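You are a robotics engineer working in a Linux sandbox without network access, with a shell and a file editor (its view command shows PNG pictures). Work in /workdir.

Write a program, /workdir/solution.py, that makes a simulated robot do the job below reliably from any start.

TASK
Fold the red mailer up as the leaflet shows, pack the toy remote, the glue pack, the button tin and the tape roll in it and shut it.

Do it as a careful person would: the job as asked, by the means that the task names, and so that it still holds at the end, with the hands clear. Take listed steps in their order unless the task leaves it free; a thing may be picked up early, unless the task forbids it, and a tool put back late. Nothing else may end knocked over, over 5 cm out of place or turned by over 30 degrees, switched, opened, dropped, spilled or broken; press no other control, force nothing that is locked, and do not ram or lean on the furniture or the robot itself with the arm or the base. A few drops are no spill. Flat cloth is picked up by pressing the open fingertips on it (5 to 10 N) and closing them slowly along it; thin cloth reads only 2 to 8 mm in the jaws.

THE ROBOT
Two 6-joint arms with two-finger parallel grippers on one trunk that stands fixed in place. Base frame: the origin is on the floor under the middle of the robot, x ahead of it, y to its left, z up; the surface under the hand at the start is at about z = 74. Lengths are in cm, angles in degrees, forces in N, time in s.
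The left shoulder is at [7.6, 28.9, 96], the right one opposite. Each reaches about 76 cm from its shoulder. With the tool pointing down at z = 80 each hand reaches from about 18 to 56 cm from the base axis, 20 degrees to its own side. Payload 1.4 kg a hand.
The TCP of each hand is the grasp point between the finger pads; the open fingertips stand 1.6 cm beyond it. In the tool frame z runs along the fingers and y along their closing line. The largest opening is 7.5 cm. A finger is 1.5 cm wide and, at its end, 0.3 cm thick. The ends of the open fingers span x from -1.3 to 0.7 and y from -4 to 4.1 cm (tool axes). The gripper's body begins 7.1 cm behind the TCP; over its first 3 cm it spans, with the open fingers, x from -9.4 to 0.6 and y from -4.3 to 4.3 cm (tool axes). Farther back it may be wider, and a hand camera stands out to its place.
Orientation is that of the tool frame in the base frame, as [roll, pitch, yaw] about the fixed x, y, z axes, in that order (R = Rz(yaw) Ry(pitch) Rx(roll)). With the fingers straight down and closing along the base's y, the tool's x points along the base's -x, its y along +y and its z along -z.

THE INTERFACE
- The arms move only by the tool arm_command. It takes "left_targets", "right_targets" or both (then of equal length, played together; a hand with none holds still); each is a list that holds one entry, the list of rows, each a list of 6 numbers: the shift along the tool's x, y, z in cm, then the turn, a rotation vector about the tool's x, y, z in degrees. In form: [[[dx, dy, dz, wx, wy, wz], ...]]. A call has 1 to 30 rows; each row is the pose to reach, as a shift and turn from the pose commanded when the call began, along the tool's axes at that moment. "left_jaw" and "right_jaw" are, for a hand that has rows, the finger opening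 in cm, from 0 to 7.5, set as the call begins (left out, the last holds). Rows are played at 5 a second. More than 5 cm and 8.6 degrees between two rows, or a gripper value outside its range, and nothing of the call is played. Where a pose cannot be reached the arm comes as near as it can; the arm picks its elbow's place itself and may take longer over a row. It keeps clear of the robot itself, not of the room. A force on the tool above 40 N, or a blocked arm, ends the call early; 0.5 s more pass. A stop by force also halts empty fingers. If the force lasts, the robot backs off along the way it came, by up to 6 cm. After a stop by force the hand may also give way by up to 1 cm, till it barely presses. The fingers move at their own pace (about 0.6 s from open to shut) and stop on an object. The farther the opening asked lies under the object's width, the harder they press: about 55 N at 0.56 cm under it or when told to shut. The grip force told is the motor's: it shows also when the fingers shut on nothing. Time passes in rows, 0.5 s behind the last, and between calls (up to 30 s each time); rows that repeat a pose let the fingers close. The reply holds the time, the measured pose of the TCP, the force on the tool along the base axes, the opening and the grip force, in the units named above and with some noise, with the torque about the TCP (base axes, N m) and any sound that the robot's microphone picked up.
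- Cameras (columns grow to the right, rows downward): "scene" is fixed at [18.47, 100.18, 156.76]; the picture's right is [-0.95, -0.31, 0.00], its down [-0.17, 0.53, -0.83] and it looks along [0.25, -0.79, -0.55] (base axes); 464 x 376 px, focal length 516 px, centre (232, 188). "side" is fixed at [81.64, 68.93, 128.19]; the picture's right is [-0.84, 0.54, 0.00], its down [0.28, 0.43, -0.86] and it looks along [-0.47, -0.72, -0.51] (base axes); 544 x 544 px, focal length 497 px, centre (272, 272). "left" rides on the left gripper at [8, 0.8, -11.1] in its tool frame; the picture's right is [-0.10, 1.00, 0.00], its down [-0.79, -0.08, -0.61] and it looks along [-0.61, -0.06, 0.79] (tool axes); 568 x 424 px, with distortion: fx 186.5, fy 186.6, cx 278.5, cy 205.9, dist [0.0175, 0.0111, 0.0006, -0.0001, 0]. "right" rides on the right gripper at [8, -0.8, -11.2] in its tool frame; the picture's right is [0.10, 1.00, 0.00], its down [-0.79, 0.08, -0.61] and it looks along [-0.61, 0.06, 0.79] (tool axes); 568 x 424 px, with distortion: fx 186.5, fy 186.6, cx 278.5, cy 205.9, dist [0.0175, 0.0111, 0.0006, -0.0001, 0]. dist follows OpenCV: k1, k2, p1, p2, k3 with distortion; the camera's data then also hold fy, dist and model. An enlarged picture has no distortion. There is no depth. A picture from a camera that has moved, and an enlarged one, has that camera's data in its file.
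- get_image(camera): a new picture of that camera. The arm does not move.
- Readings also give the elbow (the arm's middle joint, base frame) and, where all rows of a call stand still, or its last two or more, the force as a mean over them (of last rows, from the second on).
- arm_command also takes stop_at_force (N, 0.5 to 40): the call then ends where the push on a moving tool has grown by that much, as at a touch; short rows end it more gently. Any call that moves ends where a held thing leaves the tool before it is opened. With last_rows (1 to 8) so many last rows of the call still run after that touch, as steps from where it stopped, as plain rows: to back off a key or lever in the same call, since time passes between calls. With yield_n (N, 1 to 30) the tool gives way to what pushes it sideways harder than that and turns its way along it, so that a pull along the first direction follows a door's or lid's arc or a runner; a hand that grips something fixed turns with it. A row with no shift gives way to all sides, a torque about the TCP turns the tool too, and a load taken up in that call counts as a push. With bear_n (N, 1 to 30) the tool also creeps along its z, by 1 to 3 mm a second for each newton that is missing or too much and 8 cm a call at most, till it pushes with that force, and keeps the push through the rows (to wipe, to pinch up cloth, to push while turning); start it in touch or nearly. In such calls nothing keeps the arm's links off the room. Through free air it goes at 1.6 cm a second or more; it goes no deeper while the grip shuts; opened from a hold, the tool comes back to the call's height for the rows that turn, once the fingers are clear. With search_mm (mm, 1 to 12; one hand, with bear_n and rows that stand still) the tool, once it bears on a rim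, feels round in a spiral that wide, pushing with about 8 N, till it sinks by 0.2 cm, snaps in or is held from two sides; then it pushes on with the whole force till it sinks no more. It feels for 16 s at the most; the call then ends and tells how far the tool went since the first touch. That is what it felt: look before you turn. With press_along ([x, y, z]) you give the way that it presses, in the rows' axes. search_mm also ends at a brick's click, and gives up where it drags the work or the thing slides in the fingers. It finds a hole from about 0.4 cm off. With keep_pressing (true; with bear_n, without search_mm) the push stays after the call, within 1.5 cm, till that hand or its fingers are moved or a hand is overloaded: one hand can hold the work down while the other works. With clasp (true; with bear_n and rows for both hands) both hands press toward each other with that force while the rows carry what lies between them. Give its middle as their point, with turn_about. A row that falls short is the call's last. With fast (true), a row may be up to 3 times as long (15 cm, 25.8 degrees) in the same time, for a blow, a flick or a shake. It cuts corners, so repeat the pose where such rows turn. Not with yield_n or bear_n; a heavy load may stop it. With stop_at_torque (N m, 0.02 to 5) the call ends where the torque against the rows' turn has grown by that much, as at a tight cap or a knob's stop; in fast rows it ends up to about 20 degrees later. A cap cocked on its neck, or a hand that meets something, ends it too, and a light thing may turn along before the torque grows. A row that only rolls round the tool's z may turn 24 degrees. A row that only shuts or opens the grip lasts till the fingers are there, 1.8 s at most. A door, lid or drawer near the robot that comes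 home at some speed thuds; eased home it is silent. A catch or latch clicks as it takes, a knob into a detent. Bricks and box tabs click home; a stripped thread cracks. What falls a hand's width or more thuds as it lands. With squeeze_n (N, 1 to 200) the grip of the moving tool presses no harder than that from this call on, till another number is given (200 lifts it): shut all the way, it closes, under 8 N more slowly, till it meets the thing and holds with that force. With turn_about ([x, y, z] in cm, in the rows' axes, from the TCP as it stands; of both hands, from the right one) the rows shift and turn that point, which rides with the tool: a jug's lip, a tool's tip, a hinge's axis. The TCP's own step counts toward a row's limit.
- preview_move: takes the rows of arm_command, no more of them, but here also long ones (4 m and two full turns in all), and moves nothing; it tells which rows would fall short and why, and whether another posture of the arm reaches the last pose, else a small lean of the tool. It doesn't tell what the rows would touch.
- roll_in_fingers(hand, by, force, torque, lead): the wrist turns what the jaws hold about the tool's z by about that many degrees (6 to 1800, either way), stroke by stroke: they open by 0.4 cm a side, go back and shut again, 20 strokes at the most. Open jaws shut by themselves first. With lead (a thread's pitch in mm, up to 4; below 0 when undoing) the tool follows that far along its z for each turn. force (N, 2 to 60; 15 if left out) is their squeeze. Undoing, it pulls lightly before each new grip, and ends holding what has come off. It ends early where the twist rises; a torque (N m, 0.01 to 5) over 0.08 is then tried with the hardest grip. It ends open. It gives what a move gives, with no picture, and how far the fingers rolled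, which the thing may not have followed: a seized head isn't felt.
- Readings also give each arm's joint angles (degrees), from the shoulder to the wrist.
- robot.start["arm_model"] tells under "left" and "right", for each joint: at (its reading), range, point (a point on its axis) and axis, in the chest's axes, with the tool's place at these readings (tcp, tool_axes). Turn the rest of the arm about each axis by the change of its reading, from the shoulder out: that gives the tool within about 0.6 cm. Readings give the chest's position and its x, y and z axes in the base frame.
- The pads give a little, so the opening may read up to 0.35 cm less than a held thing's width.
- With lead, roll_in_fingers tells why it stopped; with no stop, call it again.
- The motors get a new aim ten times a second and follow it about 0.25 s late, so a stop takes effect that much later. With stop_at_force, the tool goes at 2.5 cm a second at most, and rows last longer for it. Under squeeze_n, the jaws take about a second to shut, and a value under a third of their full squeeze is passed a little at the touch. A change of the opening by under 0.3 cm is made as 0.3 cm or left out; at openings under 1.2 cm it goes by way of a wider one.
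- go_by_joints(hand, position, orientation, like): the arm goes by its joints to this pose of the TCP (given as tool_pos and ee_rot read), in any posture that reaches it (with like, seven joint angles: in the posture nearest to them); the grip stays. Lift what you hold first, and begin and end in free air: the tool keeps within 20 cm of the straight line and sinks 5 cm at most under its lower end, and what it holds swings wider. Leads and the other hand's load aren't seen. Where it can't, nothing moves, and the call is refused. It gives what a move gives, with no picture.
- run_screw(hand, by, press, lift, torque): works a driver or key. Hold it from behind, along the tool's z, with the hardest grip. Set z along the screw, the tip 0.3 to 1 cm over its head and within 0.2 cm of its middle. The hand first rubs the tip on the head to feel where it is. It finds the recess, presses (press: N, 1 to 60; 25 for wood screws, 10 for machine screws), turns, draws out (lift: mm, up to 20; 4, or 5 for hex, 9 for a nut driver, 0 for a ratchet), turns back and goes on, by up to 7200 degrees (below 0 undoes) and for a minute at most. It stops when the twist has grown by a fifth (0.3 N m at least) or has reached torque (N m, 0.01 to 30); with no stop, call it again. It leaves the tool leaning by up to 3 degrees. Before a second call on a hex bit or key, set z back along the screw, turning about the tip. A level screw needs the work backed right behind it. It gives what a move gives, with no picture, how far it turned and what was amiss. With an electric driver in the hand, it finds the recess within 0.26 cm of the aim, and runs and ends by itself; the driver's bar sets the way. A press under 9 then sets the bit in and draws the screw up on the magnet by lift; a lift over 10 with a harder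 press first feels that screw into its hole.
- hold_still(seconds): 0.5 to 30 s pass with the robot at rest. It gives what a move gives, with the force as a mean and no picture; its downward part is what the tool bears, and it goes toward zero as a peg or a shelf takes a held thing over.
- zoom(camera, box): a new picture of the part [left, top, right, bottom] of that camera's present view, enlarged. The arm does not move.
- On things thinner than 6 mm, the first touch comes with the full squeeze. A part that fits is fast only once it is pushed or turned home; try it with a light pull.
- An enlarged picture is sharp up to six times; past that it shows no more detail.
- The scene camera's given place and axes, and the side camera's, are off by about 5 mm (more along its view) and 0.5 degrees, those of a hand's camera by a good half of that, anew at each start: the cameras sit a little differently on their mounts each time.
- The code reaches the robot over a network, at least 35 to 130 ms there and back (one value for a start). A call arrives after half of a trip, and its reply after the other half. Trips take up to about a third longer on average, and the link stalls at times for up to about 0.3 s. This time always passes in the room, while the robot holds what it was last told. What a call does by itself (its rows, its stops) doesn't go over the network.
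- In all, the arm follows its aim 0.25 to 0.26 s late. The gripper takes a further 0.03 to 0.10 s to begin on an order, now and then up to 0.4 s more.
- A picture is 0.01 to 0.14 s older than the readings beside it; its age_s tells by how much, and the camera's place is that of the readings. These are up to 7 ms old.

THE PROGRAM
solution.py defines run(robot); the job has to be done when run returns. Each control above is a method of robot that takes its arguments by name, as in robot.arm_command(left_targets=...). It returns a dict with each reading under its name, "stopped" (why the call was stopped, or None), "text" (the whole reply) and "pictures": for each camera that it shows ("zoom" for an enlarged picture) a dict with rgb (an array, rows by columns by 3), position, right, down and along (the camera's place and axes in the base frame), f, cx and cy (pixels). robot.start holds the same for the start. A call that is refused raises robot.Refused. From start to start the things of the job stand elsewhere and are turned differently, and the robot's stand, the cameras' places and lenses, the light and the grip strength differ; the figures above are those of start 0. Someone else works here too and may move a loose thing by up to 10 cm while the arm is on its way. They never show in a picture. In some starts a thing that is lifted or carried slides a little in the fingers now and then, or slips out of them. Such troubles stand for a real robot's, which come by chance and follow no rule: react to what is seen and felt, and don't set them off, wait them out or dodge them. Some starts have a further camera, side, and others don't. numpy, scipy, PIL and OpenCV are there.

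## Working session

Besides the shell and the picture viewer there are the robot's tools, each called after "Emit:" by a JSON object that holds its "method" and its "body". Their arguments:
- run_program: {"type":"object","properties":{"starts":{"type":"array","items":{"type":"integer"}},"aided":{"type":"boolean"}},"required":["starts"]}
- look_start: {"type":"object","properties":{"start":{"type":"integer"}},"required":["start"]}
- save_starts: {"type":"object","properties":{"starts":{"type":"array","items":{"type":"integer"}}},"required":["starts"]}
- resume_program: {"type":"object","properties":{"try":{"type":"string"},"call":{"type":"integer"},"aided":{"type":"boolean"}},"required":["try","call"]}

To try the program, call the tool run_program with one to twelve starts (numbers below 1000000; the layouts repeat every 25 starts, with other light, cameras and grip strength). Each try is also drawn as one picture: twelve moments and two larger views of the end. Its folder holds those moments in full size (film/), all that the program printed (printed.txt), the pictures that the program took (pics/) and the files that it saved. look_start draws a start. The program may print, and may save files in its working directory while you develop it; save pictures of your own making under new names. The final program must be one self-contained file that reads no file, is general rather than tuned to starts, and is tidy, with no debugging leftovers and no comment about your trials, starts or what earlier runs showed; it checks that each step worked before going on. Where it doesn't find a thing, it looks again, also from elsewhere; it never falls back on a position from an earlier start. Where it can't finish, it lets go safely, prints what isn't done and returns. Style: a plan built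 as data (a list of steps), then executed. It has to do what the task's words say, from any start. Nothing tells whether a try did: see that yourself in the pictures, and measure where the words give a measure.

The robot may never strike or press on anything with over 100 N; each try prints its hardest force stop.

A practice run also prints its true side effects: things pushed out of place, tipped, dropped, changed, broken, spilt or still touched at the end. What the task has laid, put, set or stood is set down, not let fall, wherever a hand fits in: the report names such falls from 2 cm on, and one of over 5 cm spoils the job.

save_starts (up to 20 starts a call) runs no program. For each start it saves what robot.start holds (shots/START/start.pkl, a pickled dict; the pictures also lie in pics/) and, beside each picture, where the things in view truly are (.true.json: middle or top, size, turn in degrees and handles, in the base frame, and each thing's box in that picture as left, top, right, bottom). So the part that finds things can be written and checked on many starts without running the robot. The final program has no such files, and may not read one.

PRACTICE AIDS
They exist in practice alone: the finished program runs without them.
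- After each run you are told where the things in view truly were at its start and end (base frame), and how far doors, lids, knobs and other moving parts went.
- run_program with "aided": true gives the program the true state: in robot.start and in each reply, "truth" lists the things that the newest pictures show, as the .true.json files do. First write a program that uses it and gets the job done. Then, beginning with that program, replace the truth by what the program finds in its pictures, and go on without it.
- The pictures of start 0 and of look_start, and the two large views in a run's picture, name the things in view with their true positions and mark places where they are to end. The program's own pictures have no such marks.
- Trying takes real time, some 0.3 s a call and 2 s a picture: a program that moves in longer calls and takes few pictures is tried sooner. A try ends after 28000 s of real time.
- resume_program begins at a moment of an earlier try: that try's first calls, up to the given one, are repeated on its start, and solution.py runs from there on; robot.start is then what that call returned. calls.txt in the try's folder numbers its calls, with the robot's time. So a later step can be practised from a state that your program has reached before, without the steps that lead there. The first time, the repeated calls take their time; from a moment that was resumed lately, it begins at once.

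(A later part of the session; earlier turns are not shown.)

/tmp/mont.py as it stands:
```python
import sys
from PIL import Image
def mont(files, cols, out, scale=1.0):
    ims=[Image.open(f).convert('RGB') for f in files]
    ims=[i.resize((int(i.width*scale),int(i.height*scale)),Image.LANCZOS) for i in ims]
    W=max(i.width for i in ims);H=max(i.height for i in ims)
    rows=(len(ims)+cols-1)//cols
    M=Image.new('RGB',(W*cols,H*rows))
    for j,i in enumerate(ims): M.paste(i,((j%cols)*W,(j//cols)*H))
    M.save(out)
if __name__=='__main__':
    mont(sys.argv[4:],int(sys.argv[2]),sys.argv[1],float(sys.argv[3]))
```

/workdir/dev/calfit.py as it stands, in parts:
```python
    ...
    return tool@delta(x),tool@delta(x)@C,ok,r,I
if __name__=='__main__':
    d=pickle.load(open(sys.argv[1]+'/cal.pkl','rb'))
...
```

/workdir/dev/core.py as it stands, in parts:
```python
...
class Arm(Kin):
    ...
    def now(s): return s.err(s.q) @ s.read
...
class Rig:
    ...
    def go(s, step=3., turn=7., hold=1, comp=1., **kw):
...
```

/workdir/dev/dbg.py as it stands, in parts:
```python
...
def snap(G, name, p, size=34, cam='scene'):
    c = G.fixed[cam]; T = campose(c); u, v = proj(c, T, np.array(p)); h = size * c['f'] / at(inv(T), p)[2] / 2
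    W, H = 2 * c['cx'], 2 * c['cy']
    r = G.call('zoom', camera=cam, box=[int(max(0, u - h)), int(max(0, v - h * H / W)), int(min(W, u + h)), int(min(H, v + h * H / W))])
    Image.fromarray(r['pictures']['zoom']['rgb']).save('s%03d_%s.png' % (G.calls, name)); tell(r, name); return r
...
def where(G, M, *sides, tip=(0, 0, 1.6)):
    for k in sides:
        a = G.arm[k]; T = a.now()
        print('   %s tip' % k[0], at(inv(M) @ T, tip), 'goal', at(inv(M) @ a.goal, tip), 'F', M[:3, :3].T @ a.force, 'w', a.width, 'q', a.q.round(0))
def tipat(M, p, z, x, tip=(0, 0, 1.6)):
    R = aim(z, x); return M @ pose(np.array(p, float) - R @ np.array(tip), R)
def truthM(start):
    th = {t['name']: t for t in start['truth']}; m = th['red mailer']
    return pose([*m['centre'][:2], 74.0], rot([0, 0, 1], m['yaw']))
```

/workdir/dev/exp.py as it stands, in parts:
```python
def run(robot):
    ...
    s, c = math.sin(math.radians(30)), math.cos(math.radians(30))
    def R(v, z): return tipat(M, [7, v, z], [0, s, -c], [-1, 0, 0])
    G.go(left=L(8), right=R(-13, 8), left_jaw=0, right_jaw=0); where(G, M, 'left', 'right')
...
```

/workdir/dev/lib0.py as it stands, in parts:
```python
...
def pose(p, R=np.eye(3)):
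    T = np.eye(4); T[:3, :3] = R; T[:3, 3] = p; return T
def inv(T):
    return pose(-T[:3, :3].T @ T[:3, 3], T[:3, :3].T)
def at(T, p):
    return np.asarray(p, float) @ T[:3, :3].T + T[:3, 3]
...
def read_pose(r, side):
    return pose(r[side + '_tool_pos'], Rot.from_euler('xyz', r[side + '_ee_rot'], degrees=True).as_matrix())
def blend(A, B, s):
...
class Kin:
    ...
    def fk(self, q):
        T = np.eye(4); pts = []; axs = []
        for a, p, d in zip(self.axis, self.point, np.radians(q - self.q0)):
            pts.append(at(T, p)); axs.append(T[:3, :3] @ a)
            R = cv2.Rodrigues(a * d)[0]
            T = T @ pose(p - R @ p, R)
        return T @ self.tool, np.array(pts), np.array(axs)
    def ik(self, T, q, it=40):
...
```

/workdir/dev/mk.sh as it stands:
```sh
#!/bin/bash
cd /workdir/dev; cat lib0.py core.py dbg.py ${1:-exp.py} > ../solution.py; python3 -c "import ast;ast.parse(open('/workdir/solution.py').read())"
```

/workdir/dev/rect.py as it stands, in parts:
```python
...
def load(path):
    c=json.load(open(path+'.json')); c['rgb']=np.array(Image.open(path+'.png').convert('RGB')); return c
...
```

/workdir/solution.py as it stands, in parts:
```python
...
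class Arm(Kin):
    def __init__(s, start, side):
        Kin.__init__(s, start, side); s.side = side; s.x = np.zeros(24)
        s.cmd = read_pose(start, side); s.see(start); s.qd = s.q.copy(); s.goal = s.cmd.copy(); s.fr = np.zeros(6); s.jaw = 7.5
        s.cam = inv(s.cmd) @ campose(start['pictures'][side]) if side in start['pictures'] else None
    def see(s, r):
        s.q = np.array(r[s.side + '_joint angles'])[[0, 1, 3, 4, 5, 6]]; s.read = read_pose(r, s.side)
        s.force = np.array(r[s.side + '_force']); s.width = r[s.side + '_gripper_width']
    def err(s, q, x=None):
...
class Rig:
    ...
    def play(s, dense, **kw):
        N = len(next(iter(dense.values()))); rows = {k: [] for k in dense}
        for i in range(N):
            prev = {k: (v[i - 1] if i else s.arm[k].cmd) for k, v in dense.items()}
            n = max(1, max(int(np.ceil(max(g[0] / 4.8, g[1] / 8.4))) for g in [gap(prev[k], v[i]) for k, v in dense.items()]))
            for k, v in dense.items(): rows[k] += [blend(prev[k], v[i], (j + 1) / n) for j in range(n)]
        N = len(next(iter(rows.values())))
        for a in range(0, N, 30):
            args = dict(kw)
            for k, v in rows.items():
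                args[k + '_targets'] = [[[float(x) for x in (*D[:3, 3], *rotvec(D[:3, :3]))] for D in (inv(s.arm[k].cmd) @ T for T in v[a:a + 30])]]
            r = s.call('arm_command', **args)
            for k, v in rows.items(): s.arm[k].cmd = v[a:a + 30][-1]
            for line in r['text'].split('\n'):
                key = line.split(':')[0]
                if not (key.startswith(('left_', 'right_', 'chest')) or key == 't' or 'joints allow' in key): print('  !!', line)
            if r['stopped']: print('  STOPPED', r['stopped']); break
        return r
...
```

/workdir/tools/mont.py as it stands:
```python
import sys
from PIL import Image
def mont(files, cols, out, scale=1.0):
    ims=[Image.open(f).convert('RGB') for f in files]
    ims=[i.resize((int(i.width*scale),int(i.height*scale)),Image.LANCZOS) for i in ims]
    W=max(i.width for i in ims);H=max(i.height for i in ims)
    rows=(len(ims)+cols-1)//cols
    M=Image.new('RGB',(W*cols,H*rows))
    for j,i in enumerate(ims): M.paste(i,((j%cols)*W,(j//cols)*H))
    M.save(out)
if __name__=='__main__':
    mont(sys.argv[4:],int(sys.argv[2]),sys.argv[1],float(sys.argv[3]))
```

```bash
cd /workdir; head -12 runs/007_start9/printed.txt; cat runs/007_start9/calls.txt | head -5; cd dev; cat > dry.py <<'EOF'
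import sys, pickle, numpy as np, json, glob, os
from lib0 import *
class Fake:
    class Refused(Exception): pass
    def __init__(s, n):
        s.start = pickle.load(open(f'/workdir/shots/{n}/start.pkl', 'rb')); th = {}
        for f in glob.glob(f'/workdir/shots/{n}/pics/*.true.json'):
            for t in json.load(open(f))['things']: th[t['name']] = t
        s.start['truth'] = list(th.values()); s.K = {k: Kin(s.start, k) for k in ('left', 'right')}
        s.T = {k: read_pose(s.start, k) for k in s.K}; s.q = {k: s.K[k].q0.copy() for k in s.K}; s.jaw = {k: 7.5 for k in s.K}; s.t = 0
    def reply(s):
        r = dict(stopped=None, text='t: 0', t=s.t, pictures={}, truth=s.start['truth'])
        for k in s.K:
            F = s.K[k].fk(s.q[k])[0]; r[k + '_tool_pos'] = F[:3, 3]; r[k + '_ee_rot'] = Rot.from_matrix(F[:3, :3]).as_euler('xyz', degrees=True)
            r[k + '_joint angles'] = np.insert(s.q[k], 2, 0); r[k + '_force'] = [0, 0, 0]; r[k + '_moment'] = [0, 0, 0]; r[k + '_gripper_width'] = s.jaw[k]; r[k + '_finger_force'] = 0
        return r
    def arm_command(s, **kw):
        for k in s.K:
            if k + '_targets' in kw:
                T0 = s.T[k]
                for row in kw[k + '_targets'][0]:
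                    s.T[k] = T0 @ pose(row[:3], Rot.from_rotvec(row[3:], degrees=True).as_matrix()); s.q[k] = s.K[k].ik(s.T[k], s.q[k])[0]
                s.jaw[k] = kw.get(k + '_jaw', s.jaw[k])
        return s.reply()
    def hold_still(s, **kw): return s.reply()
    def zoom(s, **kw): return dict(pictures={'zoom': {'rgb': np.zeros((8, 8, 3), np.uint8)}}, truth=[])
    def get_image(s, camera): return dict(pictures={camera: s.start['pictures'][camera]}, truth=[])
if __name__ == '__main__':
    os.makedirs('/tmp/dry', exist_ok=True); os.chdir('/tmp/dry')
    g = {}; exec(open('/workdir/solution.py').read(), g); g['run'](Fake(int(sys.argv[1])))
EOF
sed -i 's/\[0, s, -c\], \[-1, 0, 0\]/[0, s, -c], [1, 0, 0]/; s/tipat(M, \[7, v, z\]/tipat(M, [9, v, z]/' exp.py; ./mk.sh; python3 dry.py 9 | grep -c IK
```

```text
  IK right short by 8.2 [ 58.24   8.59 136.63  18.79 114.06 118.  ]
   l tip [-8.08  0.71  7.84] goal [-8.  1.  8.] F [-2.57 -6.59  0.2 ] w 0.0 q [23. 46. 72. 62. 90. 19.]
   r tip [  8.61 -15.16   6.48] goal [  7. -13.   8.] F [0.3  0.11 3.3 ] w 0.0 q [ 58.   9. 137.  19. 114. 115.]
   l tip [-8.07  0.83  2.88] goal [-8.  1.  3.] F [0.4  0.01 2.  ] w 0.0 q [23. 51. 77. 54. 90. 19.]
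   l tip [-8.08  0.8   1.34] goal [-8.   1.   1.5] F [ 0.9  -0.07  2.  ] w 0.0 q [23. 52. 78. 51. 90. 19.]
   l tip [-8.01  0.89  0.64] goal [-8.   1.   0.8] F [-0.39 -0.41  1.8 ] w 0.0 q [23. 53. 78. 50. 90. 19.]
   l tip [-8.    0.89  0.17] goal [-8.   1.   0.3] F [-0.45 -1.32  2.  ] w 0.0 q [23. 54. 78. 50. 90. 19.]
   l tip [-8.    0.9   0.14] goal [-8.   1.  -0.3] F [-0.5  -0.02  4.3 ] w 0.0 q [23. 54. 78. 50. 90. 19.]
   l tip [-7.99  0.9   0.13] goal [-8.  1. -1.] F [0.36 1.11 9.1 ] w 0.0 q [23. 54. 78. 49. 90. 19.]
   l tip [-7.98  0.9   0.1 ] goal [-8.   1.  -1.7] F [-0.21  0.29 10.9 ] w 0.0 q [23. 54. 78. 49. 90. 19.]
  IK right short by 8.2 [ 57.55  18.76 139.82   5.02 113.88 118.  ]
  !! right hand out of reach, approached as far as the arm can: row 3 (row 3: the arm would meet the robot's body; short by 0.3 cm and 0.0 degrees)
1 3.7 s arm_command
2 5.5 s arm_command
3 6.6 s arm_command
4 7.6 s arm_command
5 8.6 s arm_command
0
```

Emit:
{"method": "run_program", "body": {"starts": [9], "aided": true}}

```text
start 9: the program ran to its end; ended at 35 s after 32 calls; force stops 0; side effects: mailer is still touched; picture: runs/008_start9/film.png
truly, at the start (base frame, cm): red mailer middle [42.2, 4.6, 74.1], turned -92.0 degrees; toy remote middle [46.3, 36.3, 75.7], turned -5.0 degrees; red mailer inside top [42.6, 4.6, 74.3], turned -92.0 degrees; glue pack middle [49.2, -38.2, 75.8], turned -130.0 degrees; button tin middle [39.8, -32.4, 75.8], turned -122.0 degrees; tape roll middle [33.4, 37.8, 75.7], turned 83.0 degrees; red mailer right front ear middle [33.6, -8.0, 74.1], turned to -0.0 degrees (shut 90.0, open 0.0); red mailer right wall top middle [41.7, -12.4, 74.1], turned to 0.0 degrees (shut 90.0, open 0.0); red mailer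 right outer wall middle [41.8, -9.2, 74.1], turned to -0.0 degrees (shut 90.0, open 0.0); red mailer right inner wall middle [41.5, -15.6, 74.1], turned to 0.0 degrees (shut 90.0, open 0.0); red mailer left front ear middle [34.5, 17.7, 74.1], turned to -0.0 degrees (shut 90.0, open 0.0); red mailer front wall middle [34.0, 4.9, 74.1], turned to -0.0 degrees (shut 90.0, open 0.0); red mailer right back ear middle [50.0, -8.6, 74.1], turned to 0.0 degrees (shut 90.0, open 0.0); red mailer left outer wall middle [42.7, 18.3, 74.1], turned to -0.0 degrees (shut 90.0, open 0.0); red mailer left wall top middle [42.8, 21.6, 74.1], turned to 0.0 degrees (shut 90.0, open 0.0); red mailer left inner wall middle [42.9, 24.7, 74.1], turned to 0.0 degrees (shut 90.0, open 0.0)
truly, at the end (base frame, cm): red mailer middle [42.4, 4.5, 74.1], turned -91.0 degrees; toy remote middle [46.3, 36.3, 75.7], turned -5.0 degrees; red mailer inside top [42.8, 4.5, 74.3], turned -91.0 degrees; glue pack middle [49.2, -38.2, 75.8], turned -130.0 degrees; button tin middle [39.8, -32.4, 75.8], turned -122.0 degrees; tape roll middle [33.4, 37.8, 75.7], turned 83.0 degrees; red mailer left outer wall middle [42.7, 18.3, 74.2], turned to 0.0 degrees (shut 90.0, open 0.0); red mailer left back ear middle [50.8, 17.2, 74.2], turned to 0.0 degrees (shut 90.0, open 0.0); red mailer left wall top middle [42.7, 21.5, 74.2], turned to -0.0 degrees (shut 90.0, open 0.0); red mailer left front ear middle [34.5, 17.5, 74.2], turned to 0.0 degrees (shut 90.0, open 0.0); red mailer back wall middle [50.7, 4.4, 74.1], turned to 0.0 degrees (shut 90.0, open 0.0); red mailer front wall middle [34.1, 4.7, 74.1], turned to 0.0 degrees (shut 90.0, open 0.0); red mailer left inner wall middle [42.8, 24.7, 74.2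], turned to -0.0 degrees (shut 90.0, open 0.0); red mailer right front ear middle [34.0, -8.2, 74.2], turned to 0.0 degrees (shut 90.0, open 0.0); red mailer left lid wing middle [59.1, 16.0, 74.2], turned to 0.0 degrees (shut 90.0, open 0.0); red mailer lid middle [58.9, 4.2, 74.1], turned to -0.0 degrees (shut 90.0, open 0.0)
truly, parts that move: red mailer right front ear turns from 90 (shut) to 0 (open) degrees: -0 at the start, -0 to -0 on the way, 0 at the end; red mailer right wall top turns from 90 (shut) to 0 (open) degrees: 0 at the start, 0 to 0 on the way, 0 at the end; red mailer right outer wall turns from 90 (shut) to 0 (open) degrees: -0 at the start, -0 to -0 on the way, -0 at the end; red mailer right inner wall turns from 90 (shut) to 0 (open) degrees: 0 at the start, 0 to 0 on the way, 0 at the end; red mailer left front ear turns from 90 (shut) to 0 (open) degrees: -0 at the start, -0 to -0 on the way, 0 at the end; red mailer front wall turns from 90 (shut) to 0 (open) degrees: -0 at the start, -0 to -0 on the way, 0 at the end; red mailer right back ear turns from 90 (shut) to 0 (open) degrees: 0 at the start, 0 to 0 on the way, 0 at the end; red mailer left outer wall turns from 90 (shut) to 0 (open) degrees: -0 at the start, -0 to -0 on the way, 0 at the end
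2.27 11.6 ] w 0.0 q [23. 54. 78. 50. 90. 19.]
   r tip [  9.19 -12.68   2.83] goal [  9.  -12.5   3. ] F [ 0.22 -0.69  1.6 ] w 0.0 q [ 64.  29. 122.  15. 116. -25.]
   r tip [  9.25 -12.7    1.28] goal [  9.  -12.5   1.5] F [-1.16 -1.14  3.2 ] w 0.0 q [ 64.  32. 123.  12. 116. -25.]
   r tip [  9.29 -12.71   0.59] goal [  9.  -12.5   0.8] F [-0.42  0.59  2.7 ] w 0.0 q [ 64.  33. 123.  11. 116. -25.]
   r tip [  9.28 -12.71   0.06] goal [  9.  -12.5   0.3] F [-1.19 -0.24  2.5 ] w 0.0 q [ 64.  34. 124.  10. 116. -25.]
   r tip [  9.31 -12.72  -0.15] goal [  9.  -12.5   0. ] F [ 0.38 -2.19  5.2 ] w 0.0 q [ 64.  35. 124.   9. 116. -25.]
   r tip [  9.31 -12.72  -0.17] goal [  9.  -12.5  -0.3] F [ 0.08 -2.2   7.  ] w 0.0 q [ 64.  35. 124.   9. 116. -25.]
   r tip [  9.04 -11.98   0.12] goal [  9.  -12.   -0.1] F [ 1.87 -2.04  0.7 ] w 0.0 q [ 64.  34. 123.   9. 115. -26.]
   r tip [  9.09 -11.61  -0.17] goal [  9.  -11.5  -0.1] F [ 4.25 -4.35  4.6 ] w 0.0 q [ 63.  35. 122.   9. 115. -27.]
   r tip [  9.   -11.29  -0.16] goal [  9.  -11.   -0.1] F [ 3.28 -4.99  5.  ] w 0.0 q [ 62.  35. 122.   9. 115. -28.]
   r tip [  9.01 -11.26  -0.16] goal [  9.  -10.5  -0.1] F [ 4.32 -6.35  5.  ] w 0.0 q [ 62.  35. 121.  10. 114. -28.]
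   r tip [  9.03 -11.21  -0.17] goal [  9.  -10.   -0.1] F [ 3.02 -9.2   7.3 ] w 0.0 q [ 62.  36. 121.  10. 113. -29.]
  [touch]  [([42.2, 4.6, 74.1], -92.0, 0)]
   r tip [  9.01 -10.51   0.7 ] goal [  9.   -10.03   0.97] F [-0.38 -0.71 -2.  ] w 0.0 q [ 61.  34. 121.  11. 113. -29.]
   r tip [  8.89 -10.16   1.41] goal [ 9.   -9.82  1.76] F [ 0.74 -1.07 -3.  ] w 0.0 q [ 60.  33. 120.  11. 113. -30.]
  [a20]  [([42.4, 4.5, 74.1], -91.0, 0)]
   r tip [ 8.78 -9.74  2.25] goal [ 9.   -9.47  2.5 ] F [ 0.35 -1.29 -2.3 ] w 0.0 q [ 60.  32. 120.  13. 113. -30.]
   r tip [ 8.91 -9.1   3.19] goal [ 9.   -8.72  3.47] F [-0.78 -0.63 -3.6 ] w 0.0 q [ 59.  31. 119.  15. 113. -31.]
  [a45]  [([42.4, 4.5, 74.1], -91.0, 0)]
   r tip [ 8.92 -8.01  3.92] goal [ 9.   -7.75  4.22] F [-0.23  0.79 -3.8 ] w 0.0 q [ 57.  30. 117.  16. 113. -33.]
   r tip [ 9.04 -6.82  4.45] goal [ 9.   -6.62  4.69] F [ 3.26 -1.79  0.3 ] w 0.0 q [ 56.  31. 116.  17. 113. -34.]
   r tip [ 9.28 -5.62  4.58] goal [ 9.   -5.4   4.85] F [ 4.53 -3.54  1.2 ] w 0.0 q [ 54.  31. 114.  17. 113. -36.]
  [a90]  [([42.4, 4.5, 74.1], -91.0, 0)]
   r tip [  8.97 -12.01   9.85] goal [  9. -12.  10.] F [-2.71  3.01 -1.2 ] w 0.0 q [ 63.  20. 117.  30. 115. -26.]
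  [free]  [([42.4, 4.5, 74.1], -91.0, 0)]
```

```bash
cd /workdir/dev; cat > exp.py <<'EOF'
def sc(a): return math.sin(math.radians(a)), math.cos(math.radians(a))
def run(robot):
    G = Rig(robot); M = truthM(robot.start)
    for k, a in G.arm.items():
        a.x = pickle.load(open('/workdir/runs/006_start9/x_%s.pkl' % k, 'rb')); a.goal = a.now()
    L = lambda z: tipat(M, [0, 0, z], [0, 0, -1], [0, -1, 0])
    first = True
    for tilt, jaw in ((45, 0), (20, 4), (45, 4), (60, 4)):
        s, c = sc(tilt); tip = (0, -jaw / 2, 1.6)
        def R(u, z): return tipat(M, [u, 0, z], [-s, 0, -c], [0, -1, 0], tip)
        print('tilt', tilt, 'jaw', jaw)
        if first:
            G.go(left=L(8), right=R(25, 8), left_jaw=0, right_jaw=jaw); G.go(left=[L(1), L(-3.5)], step=1); where(G, M, 'left'); first = False
        G.go(right=[R(24, 6), R(24, 1.5)], right_jaw=jaw)
        G.go(right=R(24, -0.3), step=0.5); where(G, M, 'right', tip=tip)
        G.go(right=R(20.7, -0.3), step=0.5); where(G, M, 'right', tip=tip)
        for z in (0.2, 0.7, 1.5, 3):
            G.go(right=R(20.7, z), step=0.25); where(G, M, 'right', tip=tip)
        snap(G, 'up', at(M, [16, 0, 3]), size=24)
        G.go(right=[R(25, 4), R(26, 7)])
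        snap(G, 'free', at(M, [16, 0, 3]), size=24)
EOF
./mk.sh; python3 dry.py 9 | grep IK
```

```text
(no output)
```

Emit:
{"method": "run_program", "body": {"starts": [9], "aided": true}}

```text
start 9: the program ran to its end; ended at 59 s after 42 calls; force stops 0; side effects: mailer is still touched; picture: runs/009_start9/film.png
truly, at the start (base frame, cm): red mailer middle [42.2, 4.6, 74.1], turned -92.0 degrees; toy remote middle [46.3, 36.3, 75.7], turned -5.0 degrees; red mailer inside top [42.6, 4.6, 74.3], turned -92.0 degrees; glue pack middle [49.2, -38.2, 75.8], turned -130.0 degrees; button tin middle [39.8, -32.4, 75.8], turned -122.0 degrees; tape roll middle [33.4, 37.8, 75.7], turned 83.0 degrees; red mailer right front ear middle [33.6, -8.0, 74.1], turned to -0.0 degrees (shut 90.0, open 0.0); red mailer right wall top middle [41.7, -12.4, 74.1], turned to 0.0 degrees (shut 90.0, open 0.0); red mailer right outer wall middle [41.8, -9.2, 74.1], turned to -0.0 degrees (shut 90.0, open 0.0); red mailer right inner wall middle [41.5, -15.6, 74.1], turned to 0.0 degrees (shut 90.0, open 0.0); red mailer left front ear middle [34.5, 17.7, 74.1], turned to -0.0 degrees (shut 90.0, open 0.0); red mailer front wall middle [34.0, 4.9, 74.1], turned to -0.0 degrees (shut 90.0, open 0.0); red mailer right back ear middle [50.0, -8.6, 74.1], turned to 0.0 degrees (shut 90.0, open 0.0); red mailer left outer wall middle [42.7, 18.3, 74.1], turned to -0.0 degrees (shut 90.0, open 0.0); red mailer left wall top middle [42.8, 21.6, 74.1], turned to 0.0 degrees (shut 90.0, open 0.0); red mailer left inner wall middle [42.9, 24.7, 74.1], turned to 0.0 degrees (shut 90.0, open 0.0)
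truly, at the end (base frame, cm): red mailer middle [42.2, 4.6, 74.1], turned -92.0 degrees; toy remote middle [46.3, 36.3, 75.7], turned -5.0 degrees; red mailer inside top [42.6, 4.6, 74.3], turned -92.0 degrees; glue pack middle [49.2, -38.2, 75.8], turned -130.0 degrees; button tin middle [39.8, -32.4, 75.8], turned -122.0 degrees; tape roll middle [33.4, 37.8, 75.7], turned 83.0 degrees; red mailer front wall middle [34.0, 4.9, 74.2], turned to 0.0 degrees (shut 90.0, open 0.0); red mailer back wall middle [50.6, 4.3, 74.2], turned to 0.0 degrees (shut 90.0, open 0.0); red mailer right inner wall middle [41.6, -15.6, 74.2], turned to 0.5 degrees (shut 90.0, open 0.0); red mailer right wall top middle [41.7, -12.4, 74.2], turned to 0.4 degrees (shut 90.0, open 0.0); red mailer left outer wall middle [42.7, 18.3, 74.2], turned to 0.0 degrees (shut 90.0, open 0.0); red mailer right outer wall middle [41.8, -9.2, 74.2], turned to 0.2 degrees (shut 90.0, open 0.0); red mailer left front ear middle [34.5, 17.7, 74.2], turned to -0.0 degrees (shut 90.0, open 0.0); red mailer left back ear middle [50.8, 17.2, 74.2], turned to 0.0 degrees (shut 90.0, open 0.0); red mailer right front ear middle [33.6, -8.0, 74.2], turned to -0.0 degrees (shut 90.0, open 0.0); red mailer right back ear middle [50.0, -8.5, 74.2], turned to 0.0 degrees (shut 90.0, open 0.0)
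truly, parts that move: red mailer right front ear turns from 90 (shut) to 0 (open) degrees: -0 at the start, -0 to -0 on the way, -0 at the end; red mailer right wall top turns from 90 (shut) to 0 (open) degrees: 0 at the start, 0 to 4.5 on the way, 0.4 at the end; red mailer right outer wall turns from 90 (shut) to 0 (open) degrees: -0 at the start, -0 to 7.2 on the way, 0.2 at the end; red mailer right inner wall turns from 90 (shut) to 0 (open) degrees: 0 at the start, 0 to 4 on the way, 0.5 at the end; red mailer left front ear turns from 90 (shut) to 0 (open) degrees: -0 at the start, -0 to -0 on the way, -0 at the end; red mailer front wall turns from 90 (shut) to 0 (open) degrees: -0 at the start, -0 to -0 on the way, 0 at the end; red mailer right back ear turns from 90 (shut) to 0 (open) degrees: 0 at the start, 0 to 0 on the way, 0 at the end; red mailer left outer wall turns from 90 (shut) to 0 (open) degrees: -0 at the start, -0 to -0 on the way, 0 at the end
.   3. ] F [ 0.34  1.71 -2.6 ] w 0.0 q [  0.  46. 101.  33.  44.   4.]
  [up]  [([42.2, 4.6, 74.1], -92.0, 0)]
  [free]  [([42.2, 4.6, 74.1], -92.0, 0)]
tilt 20 jaw 4
   r tip [23.87 -0.34 -0.06] goal [24.   0.  -0.3] F [ 0.54 -1.08  6.5 ] w 4.0 q [ 8. 44. 99. 34. 70. 12.]
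   r tip [22.28  0.04 -0.03] goal [20.7  0.  -0.3] F [ 5.99 -5.29  5.3 ] w 4.03 q [11. 44. 97. 35. 72. 16.]
   r tip [22.27  0.09  0.09] goal [20.7  0.   0.2] F [ 4.37  0.95 -1.5 ] w 4.03 q [11. 44. 97. 35. 72. 16.]
   r tip [22.27  0.08  0.16] goal [20.7  0.   0.7] F [ 3.03  2.11 -2.5 ] w 4.03 q [11. 44. 97. 35. 72. 16.]
   r tip [22.23  0.06  0.97] goal [20.7  0.   1.5] F [ 3.46  1.32 -3.2 ] w 4.03 q [11. 43. 97. 36. 72. 16.]
   r tip [22.07  0.07  2.48] goal [20.7  0.   3. ] F [ 2.26  1.08 -2.3 ] w 4.03 q [12. 41. 96. 39. 72. 16.]
  [up] RIW=4 RWT=4 ROW=7 [([42.2, 4.6, 74.1], -92.0, 0)]
  [free] RIW=1 [([42.2, 4.6, 74.1], -92.0, 0)]
tilt 45 jaw 4
   r tip [24.08 -0.27  0.09] goal [24.  -0.  -0.3] F [-0.67 -0.92  4.3 ] w 4.0 q [ -3.  48. 100.  33.  44.   0.]
   r tip [22.23  0.21  0.19] goal [20.7 -0.  -0.3] F [9.86 4.05 3.3 ] w 4.0 q [  0.  47. 102.  28.  45.   7.]
   r tip [22.24  0.2   0.21] goal [20.7 -0.   0.2] F [ 7.79  6.08 -0.5 ] w 4.03 q [  1.  47. 102.  28.  46.   7.]
   r tip [22.24  0.2   0.24] goal [20.7 -0.   0.7] F [ 7.01  5.45 -1.2 ] w 4.03 q [  1.  47. 102.  28.  46.   7.]
   r tip [22.26  0.16  0.65] goal [20.7 -0.   1.5] F [ 5.06  1.38 -3.4 ] w 4.03 q [  1.  46. 102.  29.  47.   7.]
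   r tip [20.86 -0.1   2.59] goal [20.7 -0.   3. ] F [ 0.82 -0.47 -2.5 ] w 4.0 q [  2.  44. 101.  32.  45.   7.]
  [up] RIW=1 RWT=1 [([42.2, 4.6, 74.1], -92.0, 0)]
  [free] RIW=1 RWT=1 [([42.2, 4.6, 74.1], -92.0, 0)]
tilt 60 jaw 4
   r tip [24.06 -0.13  0.18] goal [24.  -0.  -0.3] F [-0.21 -5.51  5.1 ] w 4.0 q [ -8.  56.  95.  40.  29. -10.]
   r tip [22.22  0.14  0.27] goal [20.7  0.  -0.3] F [10.6   0.27  1.7 ] w 4.0 q [ -5.  54. 100.  29.  29.   0.]
   r tip [22.23  0.12  0.3 ] goal [20.7  0.   0.2] F [10.25  1.66 -0.6 ] w 4.0 q [ -5.  53. 100.  30.  30.   0.]
   r tip [22.22  0.12  0.31] goal [20.7  0.   0.7] F [10.18  3.76 -1.1 ] w 4.03 q [ -5.  53. 100.  30.  31.   0.]
   r tip [22.24  0.07  0.59] goal [20.7  0.   1.5] F [ 8.27  3.89 -3.9 ] w 4.03 q [ -4.  52. 100.  30.  31.   0.]
   r tip [20.61 -0.42  2.64] goal [20.7  0.   3. ] F [ 1.98  3.47 -3.5 ] w 4.0 q [ -2.  50. 100.  33.  30.   0.]
  [up] RIW=0 [([42.2, 4.6, 74.1], -92.0, 0)]
  [free] RIW=0 [([42.2, 4.6, 74.1], -92.0, 0)]
```

```bash
cd /workdir; D=$(ls -d runs/* | tail -1); cat $D/printed.txt | head -24; python3 tools/mont.py /tmp/a.png 4 1 $D/s*.png
```

```text
tilt 45 jaw 0
   l tip [-0.1  -0.27 -0.02] goal [ 0.   0.  -3.5] F [-5.04 -4.68 16.9 ] w 0.0 q [32. 59. 67. 54. 89. 29.]
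   r tip [23.91 -0.7   0.02] goal [24.  -0.  -0.3] F [ 1.7  -5.74  5.8 ] w 0.0 q [-4. 51. 99. 34. 44. -2.]
   r tip [22.36  0.08  0.14] goal [20.7  0.  -0.3] F [10.87  3.78  2.  ] w 0.0 q [ -2.  50. 101.  29.  45.   4.]
   r tip [22.37  0.06  0.15] goal [20.7  0.   0.2] F [8.93 2.21 0.8 ] w 0.0 q [ -2.  50. 101.  29.  45.   4.]
   r tip [22.37  0.05  0.17] goal [20.7  0.   0.7] F [ 7.86  4.08 -0.9 ] w 0.0 q [ -2.  49. 101.  29.  46.   4.]
   r tip [20.76 -0.38  1.16] goal [20.7  0.   1.5] F [ 1.25  4.45 -2.8 ] w 0.0 q [  0.  48. 101.  30.  44.   4.]
   r tip [20.7  -0.49  2.75] goal [20.7  0.   3. ] F [ 0.34  1.71 -2.6 ] w 0.0 q [  0.  46. 101.  33.  44.   4.]
  [up]  [([42.2, 4.6, 74.1], -92.0, 0)]
  [free]  [([42.2, 4.6, 74.1], -92.0, 0)]
tilt 20 jaw 4
   r tip [23.87 -0.34 -0.06] goal [24.   0.  -0.3] F [ 0.54 -1.08  6.5 ] w 4.0 q [ 8. 44. 99. 34. 70. 12.]
   r tip [22.28  0.04 -0.03] goal [20.7  0.  -0.3] F [ 5.99 -5.29  5.3 ] w 4.03 q [11. 44. 97. 35. 72. 16.]
   r tip [22.27  0.09  0.09] goal [20.7  0.   0.2] F [ 4.37  0.95 -1.5 ] w 4.03 q [11. 44. 97. 35. 72. 16.]
   r tip [22.27  0.08  0.16] goal [20.7  0.   0.7] F [ 3.03  2.11 -2.5 ] w 4.03 q [11. 44. 97. 35. 72. 16.]
   r tip [22.23  0.06  0.97] goal [20.7  0.   1.5] F [ 3.46  1.32 -3.2 ] w 4.03 q [11. 43. 97. 36. 72. 16.]
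   r tip [22.07  0.07  2.48] goal [20.7  0.   3. ] F [ 2.26  1.08 -2.3 ] w 4.03 q [12. 41. 96. 39. 72. 16.]
  [up] RIW=4 RWT=4 ROW=7 [([42.2, 4.6, 74.1], -92.0, 0)]
  [free] RIW=1 [([42.2, 4.6, 74.1], -92.0, 0)]
tilt 45 jaw 4
   r tip [24.08 -0.27  0.09] goal [24.  -0.  -0.3] F [-0.67 -0.92  4.3 ] w 4.0 q [ -3.  48. 100.  33.  44.   0.]
   r tip [22.23  0.21  0.19] goal [20.7 -0.  -0.3] F [9.86 4.05 3.3 ] w 4.0 q [  0.  47. 102.  28.  45.   7.]
   r tip [22.24  0.2   0.21] goal [20.7 -0.   0.2] F [ 7.79  6.08 -0.5 ] w 4.03 q [  1.  47. 102.  28.  46.   7.]
   r tip [22.24  0.2   0.24] goal [20.7 -0.   0.7] F [ 7.01  5.45 -1.2 ] w 4.03 q [  1.  47. 102.  28.  46.   7.]
```

View /tmp/a.png

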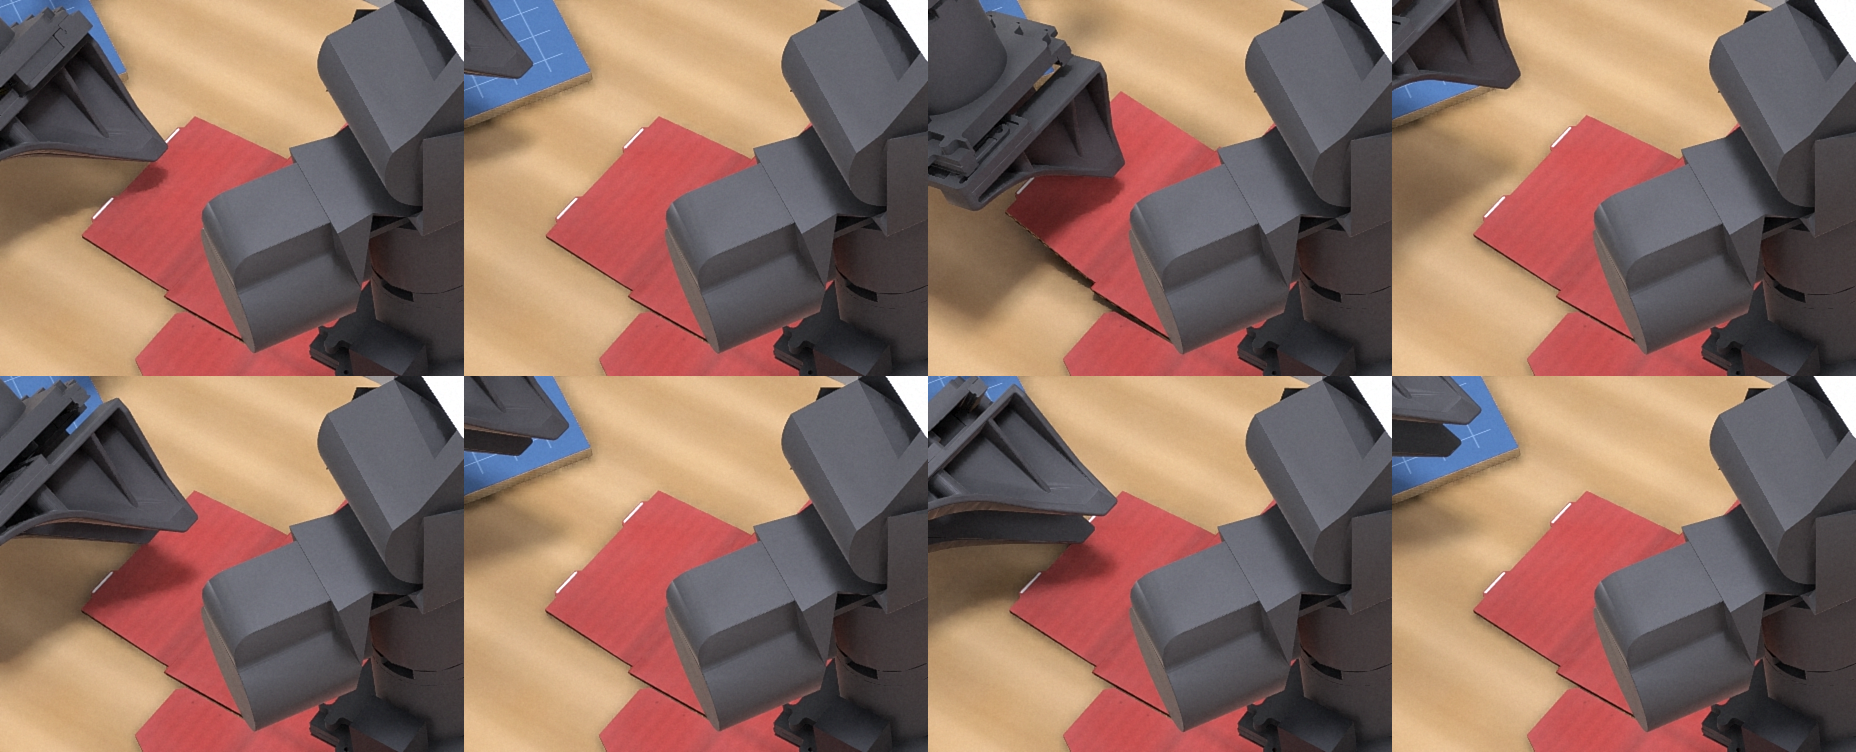

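```bash
cd /workdir/dev; cat >> dbg.py <<'EOF'
def sc(a): return math.sin(math.radians(a)), math.cos(math.radians(a))
def begin(robot):
    G = Rig(robot); M = truthM(robot.start)
    for k, a in G.arm.items():
        a.x = pickle.load(open('/workdir/runs/006_start9/x_%s.pkl' % k, 'rb')); a.goal = a.now()
    return G, M
EOF
cat > exp.py <<'EOF'
def run(robot):
    G, M = begin(robot)
    L = lambda z: tipat(M, [-11.5, 1, z], [0, 0, -1], [0, -1, 0])
    s, c = sc(12); jaw = 4; tip = (0, -jaw / 2, 1.6)
    def R(v, z): return tipat(M, [2.5, v, z], [0, s, -c], [1, 0, 0], tip)
    print(at(inv(M) @ R(-12, 0), [[0, 2, 1.6], [0, -2, 1.6]]))
    tip = (0, jaw / 2, 1.6)
    see = lambda n: snap(G, n, at(M, [0, -7, 3]), size=30, cam='scene')
    G.go(left=L(8), right=R(-13, 8), right_jaw=jaw); G.go(left=[L(1), L(-4)], step=1); where(G, M, 'left')
    G.go(right=[R(-12.5, 1.5)])
    G.go(right=R(-12.5, -0.3), step=0.5); where(G, M, 'right', tip=tip)
    G.go(right=R(-9.2, -0.3), step=0.5); where(G, M, 'right', tip=tip)
    for v, z in ((-9.2, 0.7), (-9.2, 1.5), (-9, 2.3), (-8.5, 3)):
        G.go(right=R(v, z), step=0.25); where(G, M, 'right', tip=tip)
    see('up')
    G.go(right=R(-12.5, 3), step=1); see('free')
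    for v in (-7, -5.6, -4.4, -3.2):
        G.go(right=R(v, 3), step=0.5); where(G, M, 'right', tip=tip); see('v%d' % v)
        G.go(right=R(-11.5, 3), step=1, right_jaw=7.5 if 0 else jaw); see('free')
    robot.hold_still(seconds=10); see('later')
EOF
./mk.sh; python3 dry.py 9 | head -4;  python3 dry.py 9 | grep IK
```

```text
[[  2.5  -15.91  -0.83]
 [  2.5  -12.     0.  ]]
   l tip [-11.63   0.09  -5.06] goal [-11.5   1.   -4. ] F [0. 0. 0.] w 7.5 q [19. 58. 84. 40. 89. 15.]
   r tip [  3.39 -12.57  -1.34] goal [  2.5 -12.5  -0.3] F [0. 0. 0.] w 4 q [ 59.  48.  93.  34.  99. -29.]
```

Emit:
{"method": "run_program", "body": {"starts": [9], "aided": true}}

```text
start 9: the program ran to its end; ended at 55 s after 30 calls; force stops 0; side effects: mailer is still touched; mailer left side is still touched; picture: runs/010_start9/film.png
truly, at the start (base frame, cm): red mailer middle [42.2, 4.6, 74.1], turned -92.0 degrees; toy remote middle [46.3, 36.3, 75.7], turned -5.0 degrees; red mailer inside top [42.6, 4.6, 74.3], turned -92.0 degrees; glue pack middle [49.2, -38.2, 75.8], turned -130.0 degrees; button tin middle [39.8, -32.4, 75.8], turned -122.0 degrees; tape roll middle [33.4, 37.8, 75.7], turned 83.0 degrees; red mailer right front ear middle [33.6, -8.0, 74.1], turned to -0.0 degrees (shut 90.0, open 0.0); red mailer right wall top middle [41.7, -12.4, 74.1], turned to 0.0 degrees (shut 90.0, open 0.0); red mailer right outer wall middle [41.8, -9.2, 74.1], turned to -0.0 degrees (shut 90.0, open 0.0); red mailer right inner wall middle [41.5, -15.6, 74.1], turned to 0.0 degrees (shut 90.0, open 0.0); red mailer left front ear middle [34.5, 17.7, 74.1], turned to -0.0 degrees (shut 90.0, open 0.0); red mailer front wall middle [34.0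, 4.9, 74.1], turned to -0.0 degrees (shut 90.0, open 0.0); red mailer right back ear middle [50.0, -8.6, 74.1], turned to 0.0 degrees (shut 90.0, open 0.0); red mailer left outer wall middle [42.7, 18.3, 74.1], turned to -0.0 degrees (shut 90.0, open 0.0); red mailer left wall top middle [42.8, 21.6, 74.1], turned to 0.0 degrees (shut 90.0, open 0.0); red mailer left inner wall middle [42.9, 24.7, 74.1], turned to 0.0 degrees (shut 90.0, open 0.0)
truly, at the end (base frame, cm): red mailer middle [42.2, 4.6, 74.1], turned -92.0 degrees; toy remote middle [46.3, 36.3, 75.7], turned -5.0 degrees; red mailer inside top [42.6, 4.6, 74.3], turned -92.0 degrees; glue pack middle [49.2, -38.2, 75.8], turned -130.0 degrees; button tin middle [39.8, -32.4, 75.8], turned -122.0 degrees; tape roll middle [33.4, 37.8, 75.7], turned 83.0 degrees; red mailer left outer wall middle [42.7, 18.3, 74.1], turned to -0.0 degrees (shut 90.0, open 0.0); red mailer left wall top middle [42.8, 21.6, 74.1], turned to 0.2 degrees (shut 90.0, open 0.0); red mailer front wall middle [34.0, 4.9, 74.2], turned to 1.3 degrees (shut 90.0, open 0.0); red mailer left back ear middle [50.8, 17.2, 74.1], turned to 0.0 degrees (shut 90.0, open 0.0); red mailer left inner wall middle [42.9, 24.7, 74.2], turned to -0.0 degrees (shut 90.0, open 0.0); red mailer left front ear middle [34.5, 17.7, 74.2], turned to -0.0 degrees (shut 90.0, open 0.0); red mailer right front ear middle [33.7, -8.0, 74.2], turned to -0.0 degrees (shut 90.0, open 0.0); red mailer back wall middle [50.6, 4.3, 74.1], turned to 0.0 degrees (shut 90.0, open 0.0); red mailer right outer wall middle [41.8, -9.2, 74.1], turned to -0.0 degrees (shut 90.0, open 0.0); red mailer left lid wing middle [59.1, 15.8, 74.1], turned to 0.0 degrees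 (shut 90.0, open 0.0)
truly, parts that move: red mailer right front ear turns from 90 (shut) to 0 (open) degrees: -0 at the start, -0 to -0 on the way, -0 at the end; red mailer right wall top turns from 90 (shut) to 0 (open) degrees: 0 at the start, 0 to 0 on the way, 0 at the end; red mailer right outer wall turns from 90 (shut) to 0 (open) degrees: -0 at the start, -0 to -0 on the way, -0 at the end; red mailer right inner wall turns from 90 (shut) to 0 (open) degrees: 0 at the start, 0 to 0 on the way, 0 at the end; red mailer left front ear turns from 90 (shut) to 0 (open) degrees: -0 at the start, -0 to -0 on the way, -0 at the end; red mailer front wall turns from 90 (shut) to 0 (open) degrees: -0 at the start, -0 to 1.9 on the way, 1.3 at the end; red mailer right back ear turns from 90 (shut) to 0 (open) degrees: 0 at the start, 0 to 0 on the way, 0 at the end; red mailer left outer wall turns from 90 (shut) to 0 (open) degrees: -0 at the start, -0 to -0 on the way, -0 at the end
[[  2.5  -15.91  -0.83]
 [  2.5  -12.     0.  ]]
   l tip [-11.5    0.64  -0.04] goal [-11.5   1.   -4. ] F [-1.95 -4.37 21.5 ] w 7.49 q [19. 52. 83. 47. 90. 15.]
   r tip [  2.68 -12.61  -0.17] goal [  2.5 -12.5  -0.3] F [-0.94 -1.63  5.6 ] w 4.0 q [ 59.  46.  93.  35.  99. -28.]
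   r tip [  2.61 -10.97  -0.16] goal [ 2.5 -9.2 -0.3] F [ 5.63 -6.61  4.1 ] w 4.03 q [ 56.  49.  87.  39.  96. -31.]
   r tip [  2.61 -10.9    0.2 ] goal [ 2.5 -9.2  0.7] F [ 0.46 -4.49 -2.9 ] w 4.03 q [ 56.  49.  86.  40.  96. -31.]
   r tip [ 2.68 -9.81  1.13] goal [ 2.5 -9.2  1.5] F [-0.9  -0.03 -1.8 ] w 4.0 q [ 55.  48.  86.  41.  97. -32.]
   r tip [ 2.51 -9.53  1.83] goal [ 2.5 -9.   2.3] F [-0.09 -0.4  -2.9 ] w 4.0 q [ 55.  47.  85.  41.  97. -32.]
   r tip [ 2.36 -8.97  2.61] goal [ 2.5 -8.5  3. ] F [-0.79 -0.23 -2.7 ] w 4.0 q [ 54.  47.  84.  43.  97. -33.]
  [up] FW=1 [([42.2, 4.6, 74.1], -92.0, 0)]
  [free] FW=1 [([42.2, 4.6, 74.1], -92.0, 0)]
   r tip [ 2.47 -7.08  3.06] goal [ 2.5 -7.   3. ] F [ 6.27 -4.88  0.7 ] w 4.0 q [ 53.  48.  80.  44.  98. -34.]
  [v-7] FW=1 [([42.2, 4.6, 74.1], -92.0, 0)]
  [free] FW=1 [([42.2, 4.6, 74.1], -92.0, 0)]
   r tip [ 2.64 -5.84  2.94] goal [ 2.5 -5.6  3. ] F [ 4.88 -5.13  0.8 ] w 4.0 q [ 51.  50.  78.  45.  98. -36.]
  [v-5] FW=1 [([42.2, 4.6, 74.1], -92.0, 0)]
  [free] FW=1 [([42.2, 4.6, 74.1], -92.0, 0)]
   r tip [ 2.55 -4.53  3.03] goal [ 2.5 -4.4  3. ] F [ 7.21 -5.95  0.6 ] w 4.0 q [ 50.  52.  74.  46.  98. -37.]
  [v-4] FW=1 [([42.2, 4.6, 74.1], -92.0, 0)]
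  [free] FW=1 [([42.2, 4.6, 74.1], -92.0, 0)]
  !! right hand out of reach, approached as far as the arm can: row 17 (row 17: the arm would meet the other arm; short by 0.7 cm and 0.0 degrees)
   r tip [ 2.58 -3.92  3.07] goal [ 2.5 -3.2  3. ] F [ 6.   -5.49  0.6 ] w 4.0 q [ 50.  52.  73.  48.  98. -38.]
  [v-3] FW=1 [([42.2, 4.6, 74.1], -92.0, 0)]
  [free] FW=1 [([42.2, 4.6, 74.1], -92.0, 0)]
  [later] FW=1 [([42.2, 4.6, 74.1], -92.0, 0)]
```

```bash
cd /workdir; D=$(ls -d runs/* | tail -1); cat $D/printed.txt | head -10; python3 tools/mont.py /tmp/a.png 4 0.9 $D/s*.png
```

```text
[[  2.5  -15.91  -0.83]
 [  2.5  -12.     0.  ]]
   l tip [-11.5    0.64  -0.04] goal [-11.5   1.   -4. ] F [-1.95 -4.37 21.5 ] w 7.49 q [19. 52. 83. 47. 90. 15.]
   r tip [  2.68 -12.61  -0.17] goal [  2.5 -12.5  -0.3] F [-0.94 -1.63  5.6 ] w 4.0 q [ 59.  46.  93.  35.  99. -28.]
   r tip [  2.61 -10.97  -0.16] goal [ 2.5 -9.2 -0.3] F [ 5.63 -6.61  4.1 ] w 4.03 q [ 56.  49.  87.  39.  96. -31.]
   r tip [  2.61 -10.9    0.2 ] goal [ 2.5 -9.2  0.7] F [ 0.46 -4.49 -2.9 ] w 4.03 q [ 56.  49.  86.  40.  96. -31.]
   r tip [ 2.68 -9.81  1.13] goal [ 2.5 -9.2  1.5] F [-0.9  -0.03 -1.8 ] w 4.0 q [ 55.  48.  86.  41.  97. -32.]
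   r tip [ 2.51 -9.53  1.83] goal [ 2.5 -9.   2.3] F [-0.09 -0.4  -2.9 ] w 4.0 q [ 55.  47.  85.  41.  97. -32.]
   r tip [ 2.36 -8.97  2.61] goal [ 2.5 -8.5  3. ] F [-0.79 -0.23 -2.7 ] w 4.0 q [ 54.  47.  84.  43.  97. -33.]
  [up] FW=1 [([42.2, 4.6, 74.1], -92.0, 0)]
```

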